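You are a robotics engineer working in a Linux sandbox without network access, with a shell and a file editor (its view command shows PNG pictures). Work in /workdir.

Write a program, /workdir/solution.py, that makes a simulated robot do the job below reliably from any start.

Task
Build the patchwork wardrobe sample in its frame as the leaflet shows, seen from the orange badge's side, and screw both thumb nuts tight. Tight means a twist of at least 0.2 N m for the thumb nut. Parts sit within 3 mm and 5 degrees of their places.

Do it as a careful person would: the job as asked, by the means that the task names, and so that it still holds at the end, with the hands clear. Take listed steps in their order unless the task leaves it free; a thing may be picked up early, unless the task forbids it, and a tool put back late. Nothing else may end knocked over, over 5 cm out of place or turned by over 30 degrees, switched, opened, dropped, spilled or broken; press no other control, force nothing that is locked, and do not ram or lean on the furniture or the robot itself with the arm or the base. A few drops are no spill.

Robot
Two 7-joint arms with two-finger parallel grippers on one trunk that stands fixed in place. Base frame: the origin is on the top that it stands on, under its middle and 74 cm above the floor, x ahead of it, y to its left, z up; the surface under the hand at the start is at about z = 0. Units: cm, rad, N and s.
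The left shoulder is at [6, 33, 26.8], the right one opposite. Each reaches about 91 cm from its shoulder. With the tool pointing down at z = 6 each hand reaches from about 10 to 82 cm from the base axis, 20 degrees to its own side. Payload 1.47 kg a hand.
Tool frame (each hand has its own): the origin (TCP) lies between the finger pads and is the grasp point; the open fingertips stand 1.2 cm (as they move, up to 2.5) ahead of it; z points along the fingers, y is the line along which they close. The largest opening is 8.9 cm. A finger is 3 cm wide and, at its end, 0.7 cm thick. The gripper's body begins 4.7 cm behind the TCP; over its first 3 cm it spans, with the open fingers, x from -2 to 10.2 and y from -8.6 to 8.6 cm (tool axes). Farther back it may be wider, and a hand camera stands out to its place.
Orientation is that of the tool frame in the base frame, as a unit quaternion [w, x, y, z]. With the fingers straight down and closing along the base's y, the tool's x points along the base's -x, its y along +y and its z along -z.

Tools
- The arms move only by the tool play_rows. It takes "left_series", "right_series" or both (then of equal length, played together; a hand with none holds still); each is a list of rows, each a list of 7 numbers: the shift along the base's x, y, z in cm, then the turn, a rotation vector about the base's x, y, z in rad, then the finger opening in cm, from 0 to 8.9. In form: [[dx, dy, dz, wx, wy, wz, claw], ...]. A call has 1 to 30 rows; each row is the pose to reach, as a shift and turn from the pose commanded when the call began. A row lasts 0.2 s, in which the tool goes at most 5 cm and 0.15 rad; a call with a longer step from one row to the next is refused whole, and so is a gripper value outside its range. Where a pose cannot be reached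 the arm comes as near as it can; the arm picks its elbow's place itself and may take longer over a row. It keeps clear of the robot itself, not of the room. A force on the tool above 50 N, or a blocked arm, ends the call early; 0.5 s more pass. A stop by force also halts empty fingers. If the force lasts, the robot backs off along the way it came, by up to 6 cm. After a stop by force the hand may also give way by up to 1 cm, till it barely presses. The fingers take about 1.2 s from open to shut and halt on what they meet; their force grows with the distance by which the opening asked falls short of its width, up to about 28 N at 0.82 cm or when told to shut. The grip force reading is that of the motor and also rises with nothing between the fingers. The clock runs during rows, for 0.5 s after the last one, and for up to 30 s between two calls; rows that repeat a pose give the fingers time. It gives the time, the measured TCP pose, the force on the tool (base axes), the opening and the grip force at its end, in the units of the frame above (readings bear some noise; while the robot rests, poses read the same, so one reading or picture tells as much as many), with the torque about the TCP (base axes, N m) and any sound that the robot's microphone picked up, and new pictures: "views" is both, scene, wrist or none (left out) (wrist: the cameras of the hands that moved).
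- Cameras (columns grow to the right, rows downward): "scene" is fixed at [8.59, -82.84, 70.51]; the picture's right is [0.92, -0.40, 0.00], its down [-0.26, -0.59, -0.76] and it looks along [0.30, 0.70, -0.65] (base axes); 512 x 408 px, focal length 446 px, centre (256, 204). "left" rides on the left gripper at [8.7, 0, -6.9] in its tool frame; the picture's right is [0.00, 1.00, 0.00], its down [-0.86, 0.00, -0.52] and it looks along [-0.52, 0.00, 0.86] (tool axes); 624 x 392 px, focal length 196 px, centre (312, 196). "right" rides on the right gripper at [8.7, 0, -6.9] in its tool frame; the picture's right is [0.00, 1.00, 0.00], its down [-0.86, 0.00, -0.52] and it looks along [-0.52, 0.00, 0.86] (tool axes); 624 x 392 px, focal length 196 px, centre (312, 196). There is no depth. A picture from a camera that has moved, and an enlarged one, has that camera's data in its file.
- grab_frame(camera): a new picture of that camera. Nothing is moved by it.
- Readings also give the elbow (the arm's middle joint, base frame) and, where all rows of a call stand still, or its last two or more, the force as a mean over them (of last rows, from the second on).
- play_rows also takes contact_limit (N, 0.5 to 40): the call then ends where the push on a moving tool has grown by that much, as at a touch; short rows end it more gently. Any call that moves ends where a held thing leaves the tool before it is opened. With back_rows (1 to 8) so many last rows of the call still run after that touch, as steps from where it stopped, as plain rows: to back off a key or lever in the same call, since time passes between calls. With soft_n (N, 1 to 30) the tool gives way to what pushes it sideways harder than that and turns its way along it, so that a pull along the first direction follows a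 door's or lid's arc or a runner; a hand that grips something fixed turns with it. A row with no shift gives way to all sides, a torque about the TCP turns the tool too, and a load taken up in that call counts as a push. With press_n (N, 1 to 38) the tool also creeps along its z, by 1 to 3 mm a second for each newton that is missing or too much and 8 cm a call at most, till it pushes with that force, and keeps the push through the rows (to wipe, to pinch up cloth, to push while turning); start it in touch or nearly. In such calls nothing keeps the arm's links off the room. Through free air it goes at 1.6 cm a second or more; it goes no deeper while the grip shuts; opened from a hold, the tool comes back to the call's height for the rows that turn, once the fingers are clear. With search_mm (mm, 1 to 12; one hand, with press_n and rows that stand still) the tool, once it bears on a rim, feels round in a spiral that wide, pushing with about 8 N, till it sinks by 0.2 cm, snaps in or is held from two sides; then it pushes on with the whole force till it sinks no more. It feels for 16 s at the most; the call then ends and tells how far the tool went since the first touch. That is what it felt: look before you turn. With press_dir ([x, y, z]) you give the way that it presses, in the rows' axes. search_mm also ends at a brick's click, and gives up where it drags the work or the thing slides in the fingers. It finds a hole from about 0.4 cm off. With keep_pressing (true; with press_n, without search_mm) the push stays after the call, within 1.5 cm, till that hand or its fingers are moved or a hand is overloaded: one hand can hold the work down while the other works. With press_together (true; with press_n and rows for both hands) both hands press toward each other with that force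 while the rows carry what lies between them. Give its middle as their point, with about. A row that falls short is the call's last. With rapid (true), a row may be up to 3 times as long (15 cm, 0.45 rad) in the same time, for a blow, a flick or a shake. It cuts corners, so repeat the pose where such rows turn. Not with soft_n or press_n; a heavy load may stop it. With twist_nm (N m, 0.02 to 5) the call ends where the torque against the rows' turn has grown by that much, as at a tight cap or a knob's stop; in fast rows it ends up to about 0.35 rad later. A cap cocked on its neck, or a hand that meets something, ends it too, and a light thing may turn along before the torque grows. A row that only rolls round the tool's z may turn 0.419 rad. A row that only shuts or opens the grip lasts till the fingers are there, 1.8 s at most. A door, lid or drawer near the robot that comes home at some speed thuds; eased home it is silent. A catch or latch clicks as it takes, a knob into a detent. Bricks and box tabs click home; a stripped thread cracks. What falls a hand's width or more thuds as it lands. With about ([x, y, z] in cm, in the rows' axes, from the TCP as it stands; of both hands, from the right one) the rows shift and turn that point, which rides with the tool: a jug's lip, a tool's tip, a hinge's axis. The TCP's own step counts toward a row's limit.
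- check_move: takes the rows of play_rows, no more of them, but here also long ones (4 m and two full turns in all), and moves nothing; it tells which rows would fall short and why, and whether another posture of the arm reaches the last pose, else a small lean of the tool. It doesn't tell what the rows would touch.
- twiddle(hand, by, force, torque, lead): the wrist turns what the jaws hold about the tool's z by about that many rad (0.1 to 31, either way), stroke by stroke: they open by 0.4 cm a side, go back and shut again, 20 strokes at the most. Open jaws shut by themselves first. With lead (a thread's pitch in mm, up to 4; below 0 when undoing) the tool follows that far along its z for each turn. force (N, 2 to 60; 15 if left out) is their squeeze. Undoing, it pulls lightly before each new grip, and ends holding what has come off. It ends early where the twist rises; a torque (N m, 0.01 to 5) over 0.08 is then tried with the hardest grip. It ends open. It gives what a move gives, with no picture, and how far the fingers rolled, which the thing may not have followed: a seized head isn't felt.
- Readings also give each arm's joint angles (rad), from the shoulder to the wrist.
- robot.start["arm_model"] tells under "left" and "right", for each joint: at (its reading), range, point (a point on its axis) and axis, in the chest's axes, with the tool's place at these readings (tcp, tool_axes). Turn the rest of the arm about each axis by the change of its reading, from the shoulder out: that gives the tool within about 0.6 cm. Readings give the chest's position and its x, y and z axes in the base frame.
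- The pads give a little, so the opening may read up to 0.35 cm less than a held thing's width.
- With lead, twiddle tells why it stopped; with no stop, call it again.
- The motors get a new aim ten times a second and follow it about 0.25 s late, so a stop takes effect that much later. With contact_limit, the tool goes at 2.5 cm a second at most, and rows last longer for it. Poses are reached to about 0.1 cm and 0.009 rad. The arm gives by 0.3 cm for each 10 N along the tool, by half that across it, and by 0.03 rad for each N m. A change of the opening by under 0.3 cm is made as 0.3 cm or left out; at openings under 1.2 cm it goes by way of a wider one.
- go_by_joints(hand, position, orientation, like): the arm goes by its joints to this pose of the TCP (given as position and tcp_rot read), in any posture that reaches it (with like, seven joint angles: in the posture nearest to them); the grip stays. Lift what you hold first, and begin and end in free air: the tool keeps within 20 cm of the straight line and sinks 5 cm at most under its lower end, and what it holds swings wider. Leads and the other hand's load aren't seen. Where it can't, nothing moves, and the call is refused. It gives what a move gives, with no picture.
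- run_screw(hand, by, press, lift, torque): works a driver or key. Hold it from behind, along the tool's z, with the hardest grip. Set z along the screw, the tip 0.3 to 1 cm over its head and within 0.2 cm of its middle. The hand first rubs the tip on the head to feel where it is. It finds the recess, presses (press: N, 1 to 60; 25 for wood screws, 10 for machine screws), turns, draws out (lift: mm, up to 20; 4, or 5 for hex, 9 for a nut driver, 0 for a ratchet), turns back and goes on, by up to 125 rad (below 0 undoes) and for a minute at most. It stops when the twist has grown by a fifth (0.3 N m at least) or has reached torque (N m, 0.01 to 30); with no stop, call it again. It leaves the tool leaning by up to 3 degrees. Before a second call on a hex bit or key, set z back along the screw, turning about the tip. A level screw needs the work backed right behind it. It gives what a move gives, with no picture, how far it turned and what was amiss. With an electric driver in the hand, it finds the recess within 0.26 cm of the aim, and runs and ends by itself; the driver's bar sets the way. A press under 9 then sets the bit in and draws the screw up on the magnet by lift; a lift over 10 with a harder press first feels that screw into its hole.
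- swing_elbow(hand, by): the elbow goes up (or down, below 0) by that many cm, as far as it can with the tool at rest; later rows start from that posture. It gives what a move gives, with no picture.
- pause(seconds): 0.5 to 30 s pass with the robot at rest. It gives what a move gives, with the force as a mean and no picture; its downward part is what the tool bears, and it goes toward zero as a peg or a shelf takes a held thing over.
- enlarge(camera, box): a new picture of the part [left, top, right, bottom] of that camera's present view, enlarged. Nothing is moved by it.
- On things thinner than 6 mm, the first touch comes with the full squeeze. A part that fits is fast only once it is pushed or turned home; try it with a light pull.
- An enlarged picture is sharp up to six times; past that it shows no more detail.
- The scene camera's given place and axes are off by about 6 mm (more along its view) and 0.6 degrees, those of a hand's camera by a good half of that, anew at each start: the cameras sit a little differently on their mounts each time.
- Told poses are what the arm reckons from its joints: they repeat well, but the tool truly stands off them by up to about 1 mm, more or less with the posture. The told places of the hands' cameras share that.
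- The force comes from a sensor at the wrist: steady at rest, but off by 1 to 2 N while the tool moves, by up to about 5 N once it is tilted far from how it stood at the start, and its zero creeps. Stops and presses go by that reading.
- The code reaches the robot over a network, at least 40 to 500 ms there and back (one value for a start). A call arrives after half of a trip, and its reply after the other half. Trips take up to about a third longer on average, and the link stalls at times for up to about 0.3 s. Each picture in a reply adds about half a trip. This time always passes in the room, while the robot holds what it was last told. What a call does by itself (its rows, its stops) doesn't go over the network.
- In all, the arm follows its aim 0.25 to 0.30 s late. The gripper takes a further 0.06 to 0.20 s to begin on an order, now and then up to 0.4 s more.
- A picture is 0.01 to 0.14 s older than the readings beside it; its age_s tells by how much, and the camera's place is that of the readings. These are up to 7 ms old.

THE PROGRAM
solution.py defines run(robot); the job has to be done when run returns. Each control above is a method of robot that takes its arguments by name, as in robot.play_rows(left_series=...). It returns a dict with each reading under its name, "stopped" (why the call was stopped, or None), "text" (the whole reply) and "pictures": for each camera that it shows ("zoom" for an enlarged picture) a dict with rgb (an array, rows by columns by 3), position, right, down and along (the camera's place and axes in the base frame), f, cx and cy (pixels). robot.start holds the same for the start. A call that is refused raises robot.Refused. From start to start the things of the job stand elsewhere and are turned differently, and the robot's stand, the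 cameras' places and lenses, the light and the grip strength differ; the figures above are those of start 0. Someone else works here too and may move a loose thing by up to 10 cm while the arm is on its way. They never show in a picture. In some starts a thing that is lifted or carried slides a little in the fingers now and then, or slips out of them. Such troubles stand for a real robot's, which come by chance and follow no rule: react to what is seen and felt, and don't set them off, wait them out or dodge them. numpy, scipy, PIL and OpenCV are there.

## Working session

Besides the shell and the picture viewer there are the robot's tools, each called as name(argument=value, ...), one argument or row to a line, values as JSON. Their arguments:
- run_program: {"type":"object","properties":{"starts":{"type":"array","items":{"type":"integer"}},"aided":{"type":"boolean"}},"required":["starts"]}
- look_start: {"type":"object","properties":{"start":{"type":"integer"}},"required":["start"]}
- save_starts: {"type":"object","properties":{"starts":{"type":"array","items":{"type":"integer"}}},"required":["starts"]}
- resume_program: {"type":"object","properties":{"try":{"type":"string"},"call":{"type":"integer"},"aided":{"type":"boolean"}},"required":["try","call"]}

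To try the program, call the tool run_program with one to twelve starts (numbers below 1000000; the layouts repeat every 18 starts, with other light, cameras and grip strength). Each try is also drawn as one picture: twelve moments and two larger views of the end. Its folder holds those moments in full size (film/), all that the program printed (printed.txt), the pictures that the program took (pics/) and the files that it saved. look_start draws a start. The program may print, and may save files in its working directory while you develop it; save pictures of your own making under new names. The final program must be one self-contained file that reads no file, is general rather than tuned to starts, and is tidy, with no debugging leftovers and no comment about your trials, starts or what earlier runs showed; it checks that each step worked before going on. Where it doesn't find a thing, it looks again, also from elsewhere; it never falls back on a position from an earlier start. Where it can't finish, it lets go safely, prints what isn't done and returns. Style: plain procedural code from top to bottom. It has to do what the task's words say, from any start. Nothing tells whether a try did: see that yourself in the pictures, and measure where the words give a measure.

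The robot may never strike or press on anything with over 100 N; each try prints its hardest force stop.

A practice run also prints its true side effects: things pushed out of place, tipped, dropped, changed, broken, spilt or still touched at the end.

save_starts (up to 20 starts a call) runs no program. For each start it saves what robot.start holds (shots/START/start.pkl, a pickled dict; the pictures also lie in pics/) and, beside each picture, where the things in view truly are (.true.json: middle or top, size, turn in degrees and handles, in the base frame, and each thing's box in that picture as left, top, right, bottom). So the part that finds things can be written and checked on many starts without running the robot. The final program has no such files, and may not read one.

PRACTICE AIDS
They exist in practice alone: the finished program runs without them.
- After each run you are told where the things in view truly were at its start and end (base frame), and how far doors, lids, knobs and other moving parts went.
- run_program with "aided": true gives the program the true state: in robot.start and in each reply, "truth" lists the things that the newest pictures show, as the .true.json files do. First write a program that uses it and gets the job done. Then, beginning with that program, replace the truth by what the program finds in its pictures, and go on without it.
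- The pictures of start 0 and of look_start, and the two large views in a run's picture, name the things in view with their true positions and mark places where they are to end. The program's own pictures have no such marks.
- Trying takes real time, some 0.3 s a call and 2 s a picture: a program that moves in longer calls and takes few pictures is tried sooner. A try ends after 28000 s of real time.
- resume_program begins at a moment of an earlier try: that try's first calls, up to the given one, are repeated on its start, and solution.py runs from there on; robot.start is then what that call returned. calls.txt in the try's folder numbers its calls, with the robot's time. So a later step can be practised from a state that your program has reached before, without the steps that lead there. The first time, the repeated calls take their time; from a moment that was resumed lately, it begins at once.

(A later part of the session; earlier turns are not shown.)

```bash
cd /workdir; cat src/g_plan.py src/h_handle.py
```

```text
# ---------------------------------------------------------------- planning

FINGERTIP = 2.49
HOVER = 9.0
GRIP_DEPTH = {"stile": 3.6, "strip": 0.95, "rail": 1.08, "nut": 1.15, **dict.fromkeys(PANELS, 1.2)}


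def grip_on(kind, offset=None, lean=0.0, twist=0.0, face=np.eye(3), shallow=0.0):
    """How to take a part over one of its faces, with the tool's pose in the part's axes as it comes and once it holds.

    Bars are taken off their middle, so that the camera clears the stiles. The closing jaws undo a twist.
    """
    offset = 1.2 * (kind in BARS) if offset is None else offset
    _, width, height = np.abs(SIZE[kind] @ face)
    top = height / 2 * face[:, 2] - SIZE[kind][2] / 2 * UP, face
    depth = min(GRIP_DEPTH[kind], height - 0.2 - 1.5 * abs(np.sin(lean))) - shallow
    tip, axes = np.array([offset, 0, -depth]), turn([0, lean, 0]) @ pointing_down(0)
    return dict(width=width, opening=width + (2.2 if kind == "stile" else 1.4) + 3.3 * abs(twist) - 1.5 * shallow,
                coming=compose(top, backed((tip, turn(twist * UP) @ axes), FINGERTIP)),
                holding=compose(top, backed((tip, axes), FINGERTIP)), by_top=face[2, 2] > 0.9,
                cost=2 * abs(lean) + 4 * abs(twist) + 0.1 * abs(offset) + 8 * shallow)


def in_frame(hand, point, angle=0.0):
    """A pose given in the frame's own axes, as this hand reckons it."""
    middle, yaw = state["frame"][hand]
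    return placed(np.array(point, float), middle, yaw), turn((yaw + angle) * UP)


def frame_box(half_depth, half_length, height=STUD_TOP, y=0.0):
    return in_frame("right", [0, y, height])[0], state["frame"]["right"][1], half_depth, half_length


def box_round(kind, pose):
    """The upright box round a part: (middle of its top, angle, half length, half width)."""
    spans = pose[1][:2] * SIZE[kind]
    angle = np.arctan2(*spans[::-1, np.linalg.norm(spans, axis=0).argmax()])
    corners = placed(corners_of(kind, pose), 0, -angle)
    low, high = corners.min(0), corners.max(0)
    top = placed(np.r_[(low + high)[:2] / 2, high[2] + (kind == "stile")], 0, angle)
    return top, angle, *(high - low)[:2] / 2


def filled_up_to(bay):
    return SILL + sum(SIZE[kind][2] for kind, _, where in state["done"] if kind in BARS and where == bay)


def obstacles(without=None):
    """Upright boxes for all that stands on the table."""
    stiles = [side for kind, _, side in state["done"] if kind == "stile"]
    boxes = [frame_box(4.5, 20.0, 1.6), frame_box(1.2, 19.0, 21.8 if ("rail", "metal", 0) in state["done"] else SILL)]
    boxes += [frame_box(0.5, 5.5, filled_up_to(bay), bay * BAY_PITCH) for bay in (-1, 0, 1)]
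    boxes += [frame_box(1.0, 1.0, STUD_TOP + 0.5, y * BAY_PITCH / 2) for y in (-3, 3, *stiles)]
    boxes += [(SHOULDER[hand] + 3 * UP, angle, 4.5, 2.6) for hand in HANDS for angle in np.arange(3) * np.pi / 3]
    boxes += [(11 * UP, 0.0, 4.5, 4.5), (60 * UP, 0.0, 2.5, 2.5), *state["easel"]]
    boxes += [(np.array([state["far edge"] + 11.5, 0, 90]), 0.0, 10.0, 150.0)]
    boxes += [(np.r_[position[:2], 3.5], 0.0, 3.0, 3.0) for position, _ in state["empty stands"]]
    return boxes + [box_round(part["kind"], part["pose"]) for part in state["parts"] if part is not without]


def clearance(points, boxes):
    """The least distance from points to upright boxes."""
    least = np.inf
    for top, angle, *half in boxes:
        local = (points[points[:, 2] < top[2] + 4] - top) @ turn(angle * UP)
        beyond = np.c_[np.abs(local[:, :2]) - half, local[:, 2]]
        distance = np.linalg.norm(np.maximum(beyond, 0), axis=1) + np.minimum(beyond.max(1), 0)
        least = distance.min(initial=least)
    return least


def hand_shape(opening):
    """Points on the fingers, the gripper, the camera and the wrist, in the tool's axes."""
    rises = np.arange(0, 7.3, 1.2)
    widths = opening / 2 + np.minimum(0.7 + 0.45 * rises, 4.15)
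    layers = [oblong(-1.5, 1.5, -width, width, FINGERTIP - rise, 1.6) for rise, width in zip(rises, widths)]
    layers += [oblong(-x, x, -5.2, 5.2, z, 1.8) for x, z in ((2, -4.7), (2.5, -7), (3.75, -9.5), (3.75, -12))]
    layers += [oblong(2, 10.4, -2.2, 2.2, z, 1.8) for z in (-4.7, -7, -9)]
    layers += [ring(0, 0, z, 4.4) for z in np.arange(-14.5, -30, -2.5)]
    return np.concatenate(layers)[:, 0]


def part_shape(kind):
    """Points on a part's sides, in its own axes."""
    length, width, height = SIZE[kind]
    levels = np.linspace(-height, 0, int(height / 2) + 2)
    return np.concatenate([oblong(-length / 2, length / 2, -width / 2, width / 2, z, 1.5)[:, 0] for z in levels])


def arm_underside(hand, pose):
    """Points along the underside of the forearm and the wrist, with the elbow up."""
    elbow, wrist = elbow_when_up(hand, pose), wrist_centre(hand, *pose)
    line = strokes([(elbow + wrist) / 2, wrist, backed(pose, 24.7)[0]], 2.0)[:, 0]
    return np.concatenate([line + [x, y, -4.8] for x in (-2, 2) for y in (-2, 2)])


def room_along(hand, poses, shape, boxes):
    """How near the arm, with this shape at its end, comes to the boxes on its way through the poses."""
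    points = [np.concatenate([posed(shape, pose), arm_underside(hand, pose)]) for pose in poses]
    return clearance(np.concatenate(points), boxes)


def cost_to_reach(hand, pose, opening, boxes):
    """A price for bringing the open hand to a pose on the table; infinite where it cannot be done."""
    if pose[1][2, 2] > -0.5 or not (in_reach(hand, *pose) and in_reach(hand, *backed(pose, HOVER))):
        return np.inf
    hover, shape = backed(pose, HOVER), hand_shape(opening)
    room = room_along(hand, [pose], shape, boxes) if posed(shape, pose)[:, 2].min() > 0.05 else 0
    if room > 0.15:
        way = straight([pose, hover], 3.0) + swing(hand, way_up(hand, hover, 33.0))[::2]
        room = min(room, room_along(hand, way, shape, boxes))
    return 1 / min(room, 3.0) + strain(hand, pose) if room > 0.15 else np.inf


def strain(hand, pose):
    """A price for working very near or very far."""
    return ((np.linalg.norm(wrist_centre(hand, *pose) - SHOULDER[hand]) - 39) / 25) ** 4


def pose_of(part, turned):
    return part["pose"][0], part["pose"][1] @ turn(turned * UP)


def pick_pose(way):
    return compose(pose_of(way["part"], way["turned"]), way["coming"])


def cost_of_failures(hand, pose):
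    """A price for trying again what went wrong before."""
    same = [np.linalg.norm(pose[0] - position) < 1.5 and np.linalg.norm(pose[1] - axes) < 0.3
            for failed, (position, axes) in state["failed"] if failed == hand]
    return 0.3 * bool(same) + (0, 4, np.inf)[min(sum(same), 2)]


def ways_to_take(part, grips):
    """All ways in which a part can be picked up, the best first."""
    boxes, ways = obstacles(part), []
    for hand in HANDS:
        for turned in np.arange(0, 6.2, np.pi / 4 if part["kind"] == "nut" else np.pi):
            for grip in grips:
                way = dict(grip, hand=hand, part=part, turned=turned)
                pick = pick_pose(way)
                way["cost"] += cost_to_reach(hand, pick, grip["opening"], boxes) + cost_of_failures(hand, pick)
                ways.append(way)
    return sorted((way for way in ways if way["cost"] < np.inf), key=lambda way: way["cost"])


def seats(hand, step):
    """The poses that a step's part may take in the frame; in a side bay, the camera keeps away from the post."""
    kind, _, bay = step
    if kind == "stile":
        return [in_frame(hand, [0, bay * BAY_PITCH / 2, STILE_TOP], angle) for angle in (0, np.pi)]
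    if kind == "rail":
        return [in_frame(hand, [0, 0, POST_TOP + SIZE[kind][2]], side * np.pi / 2) for side in (-1, 1)]
    if kind == "nut":
        top = [0, 1.5 * BAY_PITCH * bay, STUD_TOP + 0.85]
        return [in_frame(hand, top, polar(hand, in_frame(hand, top)[0])[1])]
    top = [0, bay * BAY_PITCH, filled_up_to(bay) + SIZE[kind][2]]
    return [in_frame(hand, top, side * np.pi / 2) for side in (-1, 1) if side != bay]


def before_seat(way, seat):
    """The tool's poses on the last of the way to a seat: well clear of the frame, then just beside it."""
    hand, kind = way["hand"], way["part"]["kind"]
    height = STILE_TOP + 7 if kind == "stile" else STUD_TOP + SIZE[kind][2] + (3.0 if kind == "nut" else 2.0)
    position, axes = compose((np.r_[seat[0][:2], height], seat[1]), way["holding"])
    front = -heading(state["frame"][hand][1])
    axes = turn(-0.3 * np.sign(wrist_roll(hand, position, axes)) * (kind == "stile") * UP) @ axes
    turned = turn(-0.3 * np.sign(wrist_roll(hand, position, axes)) * (kind != "rail") * UP) @ axes
    for distance in (10.0, 6.5, -5.0):
        clear = position + distance * front, turned
        if in_reach(hand, *clear) and strain(hand, clear) < 0.6:
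            break
    return [clear, (position + 3.0 * front, axes)]


def carrying_height(way):
    """How high the tool goes so that the part clears the easel."""
    corners = corners_of(way["part"]["kind"], inverse(way["holding"]))
    return EASEL_TOP + 1.5 + corners[:, 2].max()


def way_to_seat(way, seat):
    poses = before_seat(way, seat)
    return route(way["hand"], backed(pick_pose(way), HOVER), poses[0], carrying_height(way)) + poses[1:]


def cost_to_carry(way, seat):
    """A price for carrying a part, taken in this way, to a seat."""
    hand, part, poses = way["hand"], way["part"], way_to_seat(way, seat)
    ends = before_seat(way, seat) + [compose(seat, way["holding"])]
    if not all(in_reach(hand, *pose) for pose in ends):
        return np.inf
    room = room_along(hand, poses, posed(part_shape(part["kind"]), inverse(way["holding"])), obstacles(part))
    twist = abs(wrist_roll(hand, *poses[0]) - wrist_roll(hand, *poses[-1]))
    return 0.5 / min(room, 1.5) + 0.03 * twist + strain(hand, poses[-1]) if room > 0.3 else np.inf


def twists_for(part):
    """How far the jaws may come askew: a bar on the open table turns with them."""
    return (0, 0.3, -0.3) if part["rest"] == "table" and part["kind"] in BARS else (0,)


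def direct_plans(step, part):
    """All ways to take a part straight to its seat."""
    plans = [dict(way, cost=way["cost"] + cost_to_carry(way, seat), step=step, seat=seat, then=set_in)
             for way in ways_to_take(part, [grip_on(step[0], twist=twist) for twist in twists_for(part)])
             for seat in seats(way["hand"], step)]
    return [plan for plan in plans if plan["cost"] < np.inf]


def free_poses(part, axes):
    """Poses with these axes, turned to any side, in which a part rests on open table; the handiest first."""
    boxes, shape = obstacles(part), part_shape(part["kind"]) @ axes.T
    middle = np.r_[shape.mean(0)[:2], shape[:, 2].min()]
    for spot in sorted(state["free spots"], key=lambda spot: max(abs(polar(hand, spot)[0] - 42) for hand in HANDS)):
        for angle in np.arange(4) * np.pi / 4:
            points = placed(shape - middle, spot, angle)
            if open_table(points).min() > 1.5 and clearance(points, boxes) > 3.5:
                yield placed(-middle, spot, angle), turn(angle * UP) @ axes


def handy_poses(part, step):
    """Free poses from which an upright part can go straight to its seat."""
    return (pose for pose in free_poses(part, np.eye(3))
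            if any(plan["cost"] < 2 for plan in direct_plans(step, dict(part, pose=pose, rest="table"))))


def places_to_put(way, poses):
    """Those of the poses, or the same turned half round, in which a part taken in this way can be set down."""
    boxes, shape = obstacles(way["part"]), posed(hand_shape(way["opening"]), way["holding"])
    for position, axes in poses:
        middle = corners_of(way["part"]["kind"], (position, axes)).mean(0) * [1, 1, 0]
        for pose in ((position, axes), (placed(position - middle, middle, np.pi), turn(np.pi * UP) @ axes)):
            pose = shifted(pose, max(0.1 - posed(shape, pose)[:, 2].min(), 0) * UP)
            tool = compose(pose, way["holding"])
            if cost_of_failures(way["hand"], tool) < 4 and cost_to_reach(way["hand"], tool, way["opening"], boxes) < 2:
                yield pose


def can_take(way, *further):
    """Asks the robot whether the hand gets to a part and on through further poses, with the other hand out of its way."""
    hand, pick = way["hand"], pick_pose(way)
    park(OTHER[hand])
    there = route(hand, state["aim"][hand], backed(pick, HOVER), 33.0)
    return can_follow(hand, there + [pick]) and (not further or can_follow(hand, there + list(further)))


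def parts_for(step):
    return [part for part in state["parts"] if (part["kind"], part["colour"]) == step[:2]]


def plan_direct(steps):
    """The best plan for any of these steps, or None."""
    plans = [plan for step in steps for part in parts_for(step) for plan in direct_plans(step, part)]
    for plan in sorted(plans, key=lambda plan: plan["cost"]):
        if can_take(plan, *way_to_seat(plan, plan["seat"])):
            return plan
    return None


def plan_detour(step, part):
    """A plan to move an upright part that cannot go straight to its seat to a handier spot, or None."""
    if step[0] == "stile":
        return None
    grips = [grip_on(step[0], offset, lean, twist) for offset in ((1.2, -3.5, 3.5) if step[0] in BARS else (0,))
             for lean in (0, 0.35, -0.35, 0.6, -0.6, 0.85, -0.85) for twist in twists_for(part)]
    ways = ways_to_take(part, grips)
    poses = list(islice(handy_poses(part, step), 20)) if ways else []
    for way in ways:
        if any(places_to_put(way, poses)) and can_take(way):
            return dict(way, step=step, then=put_down)
    return None


# ---------------------------------------------------------------- picking up and putting down

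def measure_part(hand, part, turned):
    """Sets a part's pose by what the hovering hand sees of it."""
    def outline(figures, picture):
        return placed(shape, figures[:3], figures[3])

    kind, shape, (position, axes) = part["kind"], part_top(part["kind"]), part["pose"]
    length, width, height = SIZE[kind]
    if part["rest"] == "fallen":
        pose, share = fit_pose(zoom_pictures(hand, corners_of(kind, part["pose"], 1.0)), kind, part["pose"], 0.3, 0.02)
        print("PART fallen", kind, (pose[0] - position).round(2), turn_vector(pose[1] @ axes.T).round(2), round(share, 2))  # DEV
        check(share > 0.35, f"the {kind} is not where it was seen")
        part["pose"] = pose
        return
    box = cube([0, 0, -height / 2 * (kind in BARS)], [min(length, 15) + 2, width + 2, height * (kind in BARS)])
    pictures = zoom_pictures(hand, posed(box, part["pose"]))
    if kind == "stile":
        guesses = [(STAND_FLOOR + height, "stand", quarter) for quarter in (0, np.pi / 2)]
    else:
        guesses = [(top, rest, 0) for _, top, rest in resting_ways(kind)]
    angle = np.arctan2(axes[1, 0], axes[0, 0]) + turned
    fits = [(*fit_outline(pictures, outline, [*position[:2], top, angle + quarter], [1, 1, 0.05, 0.1],
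                          [(0.8, 0.25), *FINE], kind == "nut"), top, rest) for top, rest, quarter in guesses]
    figures, share, top, rest = max(fits, key=lambda fit: fit[1] + 0.25 * (fit[3] == part["rest"]))
    print("PART", kind, (figures - [*position, angle]).round(2), np.round([f[1] for f in fits], 2), rest)  # DEV
    check(share > 0.6, f"the {kind} is not where it was seen")
    part.update(pose=(np.r_[figures[:2], top], turn((figures[3] - turned) * UP)), rest=rest)


def aim_at(plan):
    """Comes down over the plan's part, measuring it on the way; tells whether the plan still fits."""
    hand, before = plan["hand"], pick_pose(plan)
    state["claw"][hand] = plan["opening"]
    travel(hand, backed(before, HOVER))
    for distance in (2 + GRIP_DEPTH[plan["part"]["kind"]], 1 + GRIP_DEPTH[plan["part"]["kind"]]):
        state["lost"] = plan["part"], before[0]
        measure_part(hand, plan["part"], plan["turned"])
        state["lost"] = None
        if np.linalg.norm(turn_vector(pick_pose(plan)[1] @ before[1].T)) > 0.3:
            return False
        stopped = move(hand, *backed(pick_pose(plan), distance), contact_limit=8.0)
        check(not stopped, f"the hand met something on its way to the {plan['part']['kind']}")
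    return True


def holds_part():
    held = state["held"]
    return abs(finger_gap(held["hand"]) - held["width"]) < 0.4


def check_grip():
    check(holds_part(), f"the {state['held']['part']['kind']} is not in the fingers")


def forget(part):
    state["parts"] = [other for other in state["parts"] if other is not part]


def pick_up(plan):
    """Takes the part and lifts it; notes how it should sit in the hand."""
    hand, part, pick = plan["hand"], plan["part"], pick_pose(plan)
    check(descend(hand, pick, 6.0)[0] < 0.3, f"the fingers met something on their way to the {part['kind']}")
    set_claw(hand, 0.0)
    state["held"], state["lost"] = dict(plan, pose=inverse(plan["holding"])), (part, pick[0])
    check_grip()
    forget(part)
    if part["kind"] == "strip" and abs(finger_gap(hand) - plan["width"]) > 0.12:
        state["parts"].append(noted(part, lying_flat("strip", compose(part["pose"], (0 * UP, turn([np.pi / 2, 0, 0]))))))
        state["lost"] = None
        let_go(HOVER)
        raise Trouble("the strip lies on another side than it seemed")
    if part["rest"] == "stand":
        state["empty stands"].append(part["pose"])
    lifted = shifted(pick, 3.5 * UP)
    stopped = play(hand, straight([state["aim"][hand], lifted], 0.9) + straight([lifted, backed(pick, HOVER)], 2.5))
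    check(not stopped, f"the {part['kind']} did not come up: {stopped}")


def descend(hand, pose, limit, beyond=0.0):
    """Feels its way down to a pose, slowly at the end; gives how far above it the tool stopped, and if by a touch."""
    near = shifted(pose, 0.5 * UP)
    poses = straight([state["aim"][hand], near], 0.5, 0.03) + straight([near, shifted(pose, -beyond * UP)], 0.13)
    stopped = play(hand, poses + poses[-1:], contact_limit=limit)
    print("  down", round(measured(hand)[0][2] - pose[0][2], 2), (measured(hand)[0] - pose[0])[:2].round(2), state["reply"][hand + "_wrist_force"], stopped and stopped[:70])  # DEV
    return measured(hand)[0][2] - pose[0][2], bool(stopped)


def pictures_of_held(poses):
    """Enlarged pictures of the held part, with the tool in each of the poses."""
    held, pictures = state["held"], []
    hand, kind = held["hand"], held["part"]["kind"]
    length, width, height = SIZE[kind]
    boxes = [cube([0, 0, -height / 2 - 0.3], [min(length, 14) + 1, width + 1, height + 2])]
    if kind == "stile":
        boxes = [cube([0, 0, -0.8], [3, 3, 4.6]), cube([0, 0, -16], [3.5, 3, 10])]
    for pose in poses:
        stopped = move(hand, *pose) if np.linalg.norm(pose[0] - state["aim"][hand][0]) > 0.3 else None
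        check(not stopped, f"the {kind} was stopped on its way: {stopped}")
        check_grip()
        pictures += [dict(picture, tool=measured(hand)) for box in boxes
                     for picture in zoom_pictures(hand, posed(box, compose(measured(hand), held["pose"])))]
    return pictures


def measure_held(poses):
    """Finds how the part sits between the fingers, where it may have slid or tipped; tells if it shows clearly."""
    def sitting(figures):
        return compose((figures[:3] + tip, turn(figures[3:])), shifted(held["pose"], -tip))

    def outline(figures, picture):
        return posed(shape, compose(picture["tool"], sitting(figures)))

    def fit(slide, pitch, leeway):
        return fit_outline(pictures, outline, [0, 0, slide, 0, pitch, 0],
                           [0.4, 0.15, 0.06 * leeway, 0.008, 0.01 * leeway, 0.008], [(0.4, 0.25), *FINE], kind == "nut")

    held, tip = state["held"], 2.0 * UP
    kind, pictures = held["part"]["kind"], pictures_of_held(poses)
    shape = part_in_hand(kind)
    figures, share = fit(0, 0, 1)
    first = share  # DEV
    if share < 0.9:
        depth, tilt = FINGERTIP - held["pose"][0][2], 0.035 if kind == "stile" else 0.11
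        fits = [fit(slide, step * tilt, 5) for slide in np.arange(depth - GRIP_DEPTH[kind], depth - 0.2, 0.45)
                for step in range(-3, 4)]
        figures, share = max([(figures, share + 0.1), *fits], key=lambda found: found[1])
    print("HELD", kind, figures.round(3), round(first, 2), round(share, 2))  # DEV
    if share > 0.7:
        held["pose"] = sitting(figures)
    return share > 0.7


def tool_for(pose):
    """The tool's pose that brings the held part to this pose."""
    return compose(pose, inverse(state["held"]["pose"]))


def carry(pose):
    """Takes the held part high over everything, until the tool is in this pose."""
    travel(state["held"]["hand"], pose, carrying_height(state["held"]))
    check_grip()


def can_carry(*poses):
    hand = state["held"]["hand"]
    return can_follow(hand, route(hand, state["aim"][hand], poses[0], carrying_height(state["held"])) + list(poses))


def let_go(rise):
    """Opens the fingers and draws them back."""
    held, state["held"] = state["held"], None
    set_claw(held["hand"], held["opening"])
    move(held["hand"], *backed(state["aim"][held["hand"]], rise))


def lower_onto_table(poses):
    """Sets the held part down in the first of the poses that the hand gets to; gives that pose."""
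    held = state["held"]
    pose = next((pose for pose in places_to_put(held, poses)
                 if can_carry(tool_for(shifted(pose, HOVER * UP)), tool_for(pose))), None)
    check(pose, f"there is no room to put the {held['part']['kind']} down")
    state["trying"] = held["hand"], tool_for(pose)
    carry(tool_for(shifted(pose, HOVER * UP)))
    if held["by_top"] and abs(held["holding"][1][0, 2]) < 0.1:
        measure_held([state["aim"][held["hand"]]])
    stopped = move(held["hand"], *tool_for(shifted(pose, 4 * UP)), contact_limit=6.0)
    check(not stopped and descend(held["hand"], tool_for(pose), 4.0, 0.3)[0] < 1.0, "the way down to the table is blocked")
    check_grip()
    let_go(HOVER)
    return pose


def put_down(plan):
    """Stands the held part upright on a handy spot."""
    pose = lower_onto_table(chain(handy_poses(plan["part"], plan["step"]), free_poses(plan["part"], np.eye(3))))
    state["parts"].append(dict(plan["part"], pose=pose, rest="table"))
    state["lost"] = None
```

```bash
cd /workdir; cat src/i_build.py src/k_lost.py
```

```text
# ---------------------------------------------------------------- building

LOWEST_IN_BAY = 11.0    # below this height of the TCP the camera would meet the stile
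DIP = 0.17              # the tilt with which a bar's first end enters its groove


def measure_frame(hand, shape, box):
    """How far a piece of the frame, given in the frame's axes, is from where it is expected; and how well it shows."""
    def outline(figures, picture):
        return posed(shape, frame) + [*figures, 0]

    frame = in_frame(hand, [0, 0, 0])
    pictures = zoom_pictures(hand, posed(box, frame))
    figures, share = fit_outline(pictures, outline, [0, 0], [0.3, 0.3], [(0.4, 0.1), (0.1, 0.07), (0, 0.07)])
    print("FRAME", figures.round(2), round(share, 2))  # DEV
    return np.r_[figures, 0], share


def upright_shift(hand, number):
    """How far the top of a post (-3, 3) or stile (-1, 1) stands from where it is expected."""
    top = np.array([0, number * BAY_PITCH / 2, STILE_TOP])
    shape = post_top(np.sign(number)) if abs(number) == 3 else part_top("stile") + top
    shift, share = measure_frame(hand, shape, cube(top, [3, 3, 1]))
    check(share > 0.5, "the top of an upright is not seen where it belongs")
    return shift


def camera_side(hand, seat):
    """1 if the camera stands out to the frame's left when a part is in this seat, -1 if to its right."""
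    return round(seat[1][:, 0] @ heading(state["frame"][hand][1] + np.pi / 2))


def true_seat(plan):
    """Measures the held part and, from just beside the frame, where its seat really is."""
    hand, seat, (kind, _, bay) = plan["hand"], plan["seat"], plan["step"]
    poses = before_seat(plan, seat)
    check(measure_held(poses) or measure_held(poses), f"the {kind} is not seen clearly in the hand")
    if kind == "stile":
        shift, share = measure_frame(hand, frame_base(), cube([0, bay * BAY_PITCH / 2, SILL], [4, 5, 0]))
    elif kind == "nut":
        top = np.array([0, 1.5 * BAY_PITCH * bay, STUD_TOP])
        shift, share = measure_frame(hand, ring(*top, 0.21), cube(top, [2, 2, 2]))
    else:
        shift, share = upright_shift(hand, 2 * bay + camera_side(hand, seat)), 1.0
    return shifted(seat, shift * (share > 0.45))


def feel_in(find_seat, rise, step):
    """Lowers the held part from this high onto its seat; where it misses, measures again and tries round about."""
    hand, kind = state["held"]["hand"], state["held"]["part"]["kind"]
    near, far = ([step * size * heading(angle) for angle in np.arange(count) * 2 * np.pi / count]
                 for size, count in ((1, 6), (1.8, 10)))
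    for shifts in ([0], [0, *near[::2]], [0, *near[1::2]], far[::2], far[1::2]):
        seat = find_seat()
        for shift in shifts:
            settle(hand, tool_for(shifted(seat, shift + rise * UP)))
            above = state["aim"][hand]
            touched = play(hand, straight([above, shifted(above, -(rise + 0.6) * UP)], 0.2), contact_limit=5.0)
            left = measured(hand)[0][2] - tool_for(seat)[0][2]
            print("  feel", np.round(shift, 2), round(left, 2), state["reply"][hand + "_wrist_force"], bool(touched))  # DEV
            check_grip()
            if touched and abs(left) < 0.35:
                return
            move(hand, *above)
        move(hand, *shifted(above, 2 * UP))
    raise Trouble(f"the {kind} did not go home")


def slide_in(seat):
    """Dips a bar's end under the camera into its groove, pushes it home there, levels the bar and slides it down.

    Tells whether the bar was felt to stand on its seat; the lowest ones glide the last of the way by themselves.
    """
    def dipped(gap, height, tilt):
        axes = seat[1] @ turn([0, tilt, 0])
        return tool_for((web - gap * along + height * UP - axes @ corner, axes))

    hand, kind = state["held"]["hand"], state["held"]["part"]["kind"]
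    along, corner = seat[1][:, 0], np.array([SIZE[kind][0] / 2, 0, -SIZE[kind][2]])
    web = seat[0] * [1, 1, 0] + 5.56 * along
    home = tool_for(seat)
    short = max(LOWEST_IN_BAY - home[0][2], 0)
    move(hand, *dipped(0.2, STUD_TOP + 0.3, DIP))
    check_grip()
    dip = (straight([state["aim"][hand], dipped(0.2, 21.0, DIP)], 0.5)
           + straight([dipped(0.2, 21.0, DIP), dipped(0.2, 19.9, DIP)], 0.2))
    level = straight([dip[-1], dipped(-0.04, 19.9, 0.07), dipped(-0.07, 19.9, 0), dipped(0.06, 19.3, 0)], 0.2, 0.02)
    stopped = play(hand, dip, contact_limit=5.0) or play(hand, level, contact_limit=15.0)
    print("  level", state["reply"][hand + "_wrist_force"], stopped)  # DEV
    check(not stopped, f"the {kind} did not enter its grooves")
    left, _ = descend(hand, shifted(home, short * UP), 8.0, 0 if short else 0.25)
    check(left < 0.9, f"the {kind} stuck on its way down")
    return not short and abs(left) < 0.15 and holds_part()


def tighten(hand, seat):
    """Lets go of the nut on its stud, takes it anew and turns it until the wrist feels it tight."""
    centre, opening = compose(measured(hand), state["held"]["pose"])[0], state["held"]["opening"]
    let_go(0)
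    height = seat[0][2] + FINGERTIP - GRIP_DEPTH["nut"]
    settle(hand, (np.r_[centre[:2], height], pointing_down(lean_and_bearing(measured(hand)[1])[1])))
    for _ in range(5):
        state["reply"] = robot.twiddle(hand=hand, by=31.0, force=15.0, torque=0.3, lead=1.0)
        state["aim"][hand], state["claw"][hand] = measured(hand), opening
        print("  twiddle", state["reply"]["stopped"], measured(hand)[0], state["reply"]["text"][-36:].split())  # DEV
        if state["reply"]["stopped"]:
            break
    tight = "torque asked for" in (state["reply"]["stopped"] or "") and measured(hand)[0][2] < height - 0.3
    move(hand, *backed(state["aim"][hand], HOVER))
    check(tight, "the nut did not come tight on the rail")


def is_seated(hand, kind, seat):
    """Looks from the front whether a bar's top edges lie as low as they should."""
    def outline(figures, picture):
        return posed(edges, shifted(seat, figures[0] * UP))

    edges = np.concatenate([strokes([[-1.2, y, 0], [4, y, 0]], 0.5) for y in (BEVEL - 0.5, 0.5 - BEVEL)])
    position, axes = state["aim"][hand]
    above = np.r_[position[:2], max(position[2], 28.0)]
    beside = np.r_[compose(seat, grip_on(kind)["holding"])[0][:2], 28.0] - 10 * heading(state["frame"][hand][1])
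    play(hand, straight([(position, axes), (above, axes), (beside, seat[1] @ pointing_down(0))], 2.5))
    pictures = zoom_pictures(hand, posed(cube([1.4, 0, 0], [6.2, 3, 1]), seat))
    (rise,), share = fit_outline(pictures, outline, [0], [0.3], [(0.15, 0.15), (0, 0.15)])
    print("SEATED", round(rise, 2), round(share, 2))  # DEV
    return share > 0.6 and abs(rise) < 0.5


def press_down(hand, kind, seat):
    """Pushes a bar that may have stuck in its grooves down with the shut fingers."""
    position, axes = compose(seat, backed((0.8 * heading(0), pointing_down(0)), FINGERTIP))
    state["claw"][hand] = 0.0
    move(hand, np.r_[state["aim"][hand][0][:2], 32.0])
    move(hand, np.r_[position[:2], 32.0], axes)
    descend(hand, (np.r_[position[:2], max(position[2], LOWEST_IN_BAY)], axes), 12.0, 0.2)
    move(hand, np.r_[position[:2], 32.0])
    state["claw"][hand] = grip_on(kind)["opening"]


def set_in(plan):
    """Brings the held part into its seat in the frame."""
    hand, seat, (kind, _, bay) = plan["hand"], plan["seat"], plan["step"]
    carry(before_seat(plan, seat)[0])
    if kind == "nut":
        feel_in(lambda: true_seat(plan), 1.2, 0.11)
        tighten(hand, seat)
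    elif kind == "stile":
        feel_in(lambda: true_seat(plan), 2.7, 0.13)
        let_go(HOVER)
        upright_shift(hand, bay)
    elif kind == "rail":
        feel_in(lambda: true_seat(plan), STUD_TOP - POST_TOP + 0.4, 0.13)
        let_go(HOVER)
    else:
        seat = true_seat(plan)
        try:
            felt = slide_in(seat)
        except Trouble:
            felt = False
            if holds_part():
                raise
        let_go(max(28.0 - state["aim"][hand][0][2], 0))
        if not (felt or is_seated(hand, kind, seat)):
            press_down(hand, kind, seat)
            check(is_seated(hand, kind, seat), f"the {kind} is not in its seat")
    state["done"].append(plan["step"])
    state["seated"].append((kind, seat))
    state.update(lost=None, failed=[], tries=0)


# ---------------------------------------------------------------- finding a part that fell or was moved

VOXEL = 0.4


def covered_by(picture, things):
    """Which pixels the boxes of these parts, each given as (kind, pose), cover."""
    mask = np.zeros(picture["rgb"].shape[:2], np.float32)
    for kind, pose in things:
        corners = corners_of(kind, pose, 0.25)
        if view_of(picture, corners)[1].any():
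            cv2.fillConvexPoly(mask, cv2.convexHull(np.int32(project(picture, corners))), 1)
    return mask


def likeness(colours, name):
    """From 1 down to 0.1: how well colours, taken against the table's, suit any face of a part of this colour."""
    usual, spread = COLOURS[name]
    off = colours @ np.float32([[1, 0, 0], [-1, 1, 1], [0, -1, 0]]) - usual
    off[..., 2] = np.maximum(np.abs(off[..., 2] + 0.15) - 0.45, 0)
    return np.clip(1.6 - 0.4 * np.linalg.norm(off / spread, axis=-1), 0.1, 1)


def new_in(picture, old, colour, blanked):
    """How surely each pixel shows something of this colour that the old picture, with some parts blanked, does not."""
    corners = np.float32([[100, 100], [500, 100], [500, 300], [100, 300]])
    before = project(old, np.array([on_plane(picture, pixel, 1.0) for pixel in corners]))
    warp = cv2.getPerspectiveTransform(np.float32(before - 0.5), corners - 0.5)
    then = cv2.warpPerspective(old["rgb"], warp, old["rgb"].shape[1::-1], borderMode=cv2.BORDER_REPLICATE)
    then, now = (cv2.GaussianBlur(np.log(rgb.astype(np.float32) + 10), (0, 0), 0.8) - state["table"][picture["hand"]]
                 for rgb in (then, picture["rgb"]))
    then[covered_by(picture, blanked) > 0] = 0
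    mix = np.float32([[1, -1, 0], [0, 1, -1], [0, 0.35, 0]]).T
    change = np.min([np.linalg.norm((now - np.roll(then, (x, y), (0, 1))) @ mix, axis=2)
                     for x in (-1, 0, 1) for y in (-1, 0, 1)], axis=0)
    return np.float32(np.clip(17 * change - 0.6, 0, 1) * ~looks_bare(now) * likeness(now, colour))


def newly_filled(pictures, part, corner, counts):
    """For a block of space, the share of the views in which each cell lies in line with something new."""
    cells = np.float32(corner + VOXEL * np.indices(counts).reshape(3, counts[0] * counts[1], -1).transpose(1, 2, 0))
    total, weights = np.zeros(cells.shape[:2]), np.full(cells.shape[:2], 0.2)
    alike, explained = [], list(state["seated"])
    explained += [(other["kind"], other["pose"]) for other in state["parts"] if other["colour"] == part["colour"]]
    for kind, colour, pose in state["first parts"]:
        if all(np.linalg.norm(pose[0] - other["pose"][0]) > 1 for other in state["parts"]):
            (alike if (kind, colour) == (part["kind"], part["colour"]) else explained).append((kind, pose))
    for picture, old in zip(pictures, state["first pictures"]):
        pixels, weight = view_of(picture, cells)
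        if weight.max() > 0.1:
            weight *= 1 - sample(covered_by(picture, explained), pixels)[..., 0]
            total += weight * sample(new_in(picture, old, part["colour"], alike), pixels)[..., 0]
            weights += weight
    return (total / weights).reshape(counts)


def likely_poses(kind, filled, corner):
    """The poses in which a part's box best covers the newly filled space, each with a score."""
    def rate(middles, turns):
        cells = (middles[:, None] + points @ turns.as_matrix().transpose(0, 2, 1) - corner) / VOXEL
        lowest = middles[:, 2] - np.abs(turns.as_matrix()[:, 2]) @ size / 2
        floating = np.abs(lowest) + np.maximum(lowest - 2, 0)
        return ndimage.map_coordinates(filled, cells.transpose(2, 0, 1), order=1) @ weights - 0.04 * floating.clip(0, 6)

    size, chance = np.array(SIZE[kind]), np.random.default_rng(0)
    inside = np.stack(np.meshgrid(*(np.linspace(0.2 - s / 2, s / 2 - 0.2, min(int(s / 1.5) + 2, 9)) for s in size)), -1)
    inside = inside.reshape(-1, 3)
    outside = np.concatenate([inside[inside[:, i] * s == inside[:, i].max()] + s * 1.2 * np.eye(3)[i]
                              for i in range(3) for s in (-1, 1)])
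    points = np.concatenate([inside, outside])
    weights = np.r_[np.full(len(inside), 1 / len(inside)), np.full(len(outside), -0.5 / len(outside))]
    odds = ndimage.gaussian_filter(filled, 1.0).ravel() ** 5 + 1e-12
    middles = corner + VOXEL * np.transpose(np.unravel_index(chance.choice(len(odds), 20000, p=odds / odds.sum()), filled.shape))
    turns = (Rotation.from_rotvec(chance.normal(size=(20000, 3)) * [0.2, 0.2, 0])
             * Rotation.from_rotvec(chance.uniform(-np.pi, np.pi, (20000, 1)) * UP) * FACES[chance.integers(24, size=20000)])
    scores = rate(middles, turns)
    for step in np.geomspace(0.8, 0.05, 80):
        best = np.argsort(-scores)[:int(300 + 3000 * step ** 2)]
        middles, turns, scores = middles[best], turns[best], scores[best]
        moved = middles + step * chance.normal(size=middles.shape) * 0.6
        turned = turns * Rotation.from_rotvec(step * chance.normal(size=middles.shape) / (np.roll(size, 1) + np.roll(size, 2)) * 2)
        tried = rate(moved, turned)
        better = tried > scores
        middles[better], scores = moved[better], np.maximum(tried, scores)
        turns = Rotation.from_quat(np.where(better[:, None], turned.as_quat(), turns.as_quat()))
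    found = []
    for i in np.argsort(-scores):
        pose = compose((middles[i], turns[i].as_matrix()), (size[2] / 2 * UP, np.eye(3)))
        if all(unlike(kind, pose, other) > 0.6 for _, other in found):
            found.append((scores[i], pose))
    return found


def unlike(kind, pose, other):
    """How far a part's corners in one pose lie from the nearest of those in another."""
    return np.linalg.norm(corners_of(kind, pose)[:, None] - corners_of(kind, other), axis=2).min(1).max()


def fit_pose(pictures, kind, pose, shift, tilt):
    """Fits a part's whole pose, known to about this shift and tilt, to pictures; also gives how well it fits."""
    def moved(figures):
        return middle + figures[:3] + turn(figures[3:]) @ (pose[0] - middle), turn(figures[3:]) @ pose[1]

    middle = corners_of(kind, pose).mean(0)
    views = [dict(view, shape=part_seen_from(kind, (view["position"] - pose[0]) @ pose[1])) for view in pictures]
    figures, share = fit_outline(views, lambda figures, view: posed(view["shape"], moved(figures)), np.zeros(6),
                                 np.r_[shift * np.ones(3), tilt * np.ones(3)], [(np.max(shift), 0.3), (0.2, 0.2), *FINE])
    return moved(figures), share


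def turned_ways(kind, pose):
    """The poses that fill about the same space as this one, but show otherwise."""
    size = np.array(SIZE[kind])
    middle, found = pose[0] - size[2] / 2 * pose[1][:, 2], {}
    for face in FACES.as_matrix().round():
        if np.abs(np.abs(face @ size) - size).max() < 1.0:
            axes = pose[1] @ face
            found[(*np.abs(face @ size), *(face[:, 2] * (kind in ("stile", "nut"))))] = middle + size[2] / 2 * axes[:, 2], axes
    return list(found.values())


def lying_flat(kind, pose):
    """The nearest pose in which a part rests with a face on the table; an upright stile does so in its stand."""
    upward = max((*pose[1].T, *-pose[1].T), key=lambda axis: axis[2])
    axes = turn(shortest_turn(upward, UP)) @ pose[1]
    corners = corners_of(kind, (0 * UP, axes))
    floor = STAND_FLOOR * (kind == "stile" and axes[2, 2] > 0.5)
    return np.r_[(corners_of(kind, pose) - corners).mean(0)[:2], floor - corners[:, 2].min()], axes


def best_fit(pictures, kind, guesses):
    """The pose near any of the guesses that suits the pictures best, and how well; lying flat is the likelier."""
    ways = [way for pose in guesses for way in turned_ways(kind, pose)]
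    flat = [fit_pose(pictures, kind, lying_flat(kind, way), [0.7, 0.7, 0.03], [0.003, 0.003, 0.15]) for way in ways]
    return max(flat + [(pose, share - 0.08) for pose, share in (fit_pose(pictures, kind, way, 0.5, 0.15) for way in ways)],
               key=lambda fit: fit[1])


def close_pictures(corners):
    """Enlarged pictures of a place from several sides."""
    middle, pictures = corners.mean(0), []
    for hand in sorted(HANDS, key=lambda hand: abs(polar(hand, middle)[0] - 42)):
        if len(pictures) < 3:
            park(OTHER[hand])
            relax(hand)
            for roll in (-2.1, -0.7, 0.7, 2.1):
                pose = viewpoint(hand, middle, polar(hand, middle)[1] + roll, 41.0)
                if in_reach(hand, *pose) and can_follow(hand, route(hand, state["aim"][hand], pose, 33.0)):
                    travel(hand, pose)
                    pictures += zoom_pictures(hand, corners)
    return pictures


def noted(part, pose):
    """The part's record for a pose in which it was found."""
    kind, height = part["kind"], SIZE[part["kind"]][2]
    if kind not in ("stile", "nut") and pose[1][2, 2] < 0:
        pose = compose(pose, (-height * UP, turn([np.pi, 0, 0])))
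    rest, floor = ("stand", STAND_FLOOR) if kind == "stile" else ("table", 0.0)
    if pose[1][2, 2] < np.cos(0.08) or abs(pose[0][2] - height - floor) > 0.2:
        return dict(part, pose=pose, rest="fallen")
    return dict(part, pose=(pose[0], turn(shortest_turn(pose[1][:, 2], UP)) @ pose[1]), rest=rest)


def could_be(part, pose, pictures):
    """Whether this is a place for the part: clear of the frame and of its like, and of its colour in the pictures."""
    kind = part["kind"]
    inner = posed(0.6 * cube(0 * UP, SIZE[kind]) - SIZE[kind][2] / 2 * UP, pose)
    inner = np.linspace(inner, inner[::-1], 5).reshape(-1, 3)
    colours = [seen_from_above(view, inner[None])[0][0] - state["table"][view["hand"]] for view in pictures]
    others = state["seated"] + [(other["kind"], other["pose"]) for other in state["parts"]]
    print("  like", np.round([likeness(c, part["colour"]).mean() for c in colours], 2), round(clearance(inner, [frame_box(4.5, 20.0, 1.6), frame_box(1.2, 19.0, SILL)]), 1))  # DEV
    return (any(likeness(colour, part["colour"]).mean() > 0.55 for colour in colours)
            and clearance(inner, [frame_box(4.5, 20.0, 1.6), frame_box(1.2, 19.0, SILL)]) > -0.2
            and all(unlike(kind, pose, other) > 0.8 for name, other in others if name == kind))


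def search(part, near):
    """Looks for a part round the place where it was lost, then farther off; tells whether it was found."""
    kind, pictures = part["kind"], look_round(state["first shift"])
    map_table(pictures)
    tried, best, best_share = [], None, 0.45
    for half in (24.0, 50.0):
        corner = np.r_[near[:2] - half, 0]
        filled = newly_filled(pictures, part, corner, (int(2 * half / VOXEL),) * 2 + (int(22 / VOXEL),))
        guesses = [pose for score, pose in likely_poses(kind, filled, corner) if score > 0.25]
        for _ in range(3):
            guesses = [pose for pose in guesses if all(unlike(kind, pose, other) > 3 for other in tried)]
            if guesses and best_share < 0.65:
                tried.append(guesses[0])
                views = close_pictures(corners_of(kind, guesses[0], 1.5))
                pose, share = best_fit(views, kind, [pose for pose in guesses if unlike(kind, pose, guesses[0]) < 3][:8])
                print("! SEARCH", kind, corners_of(kind, pose).mean(0).round(1), pose[1][2].round(2), round(share, 2))  # DEV
                if share > best_share and could_be(part, pose, views):
                    best, best_share = pose, share
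        if best:
            state["parts"].append(noted(part, best))
            return True
    return False
```

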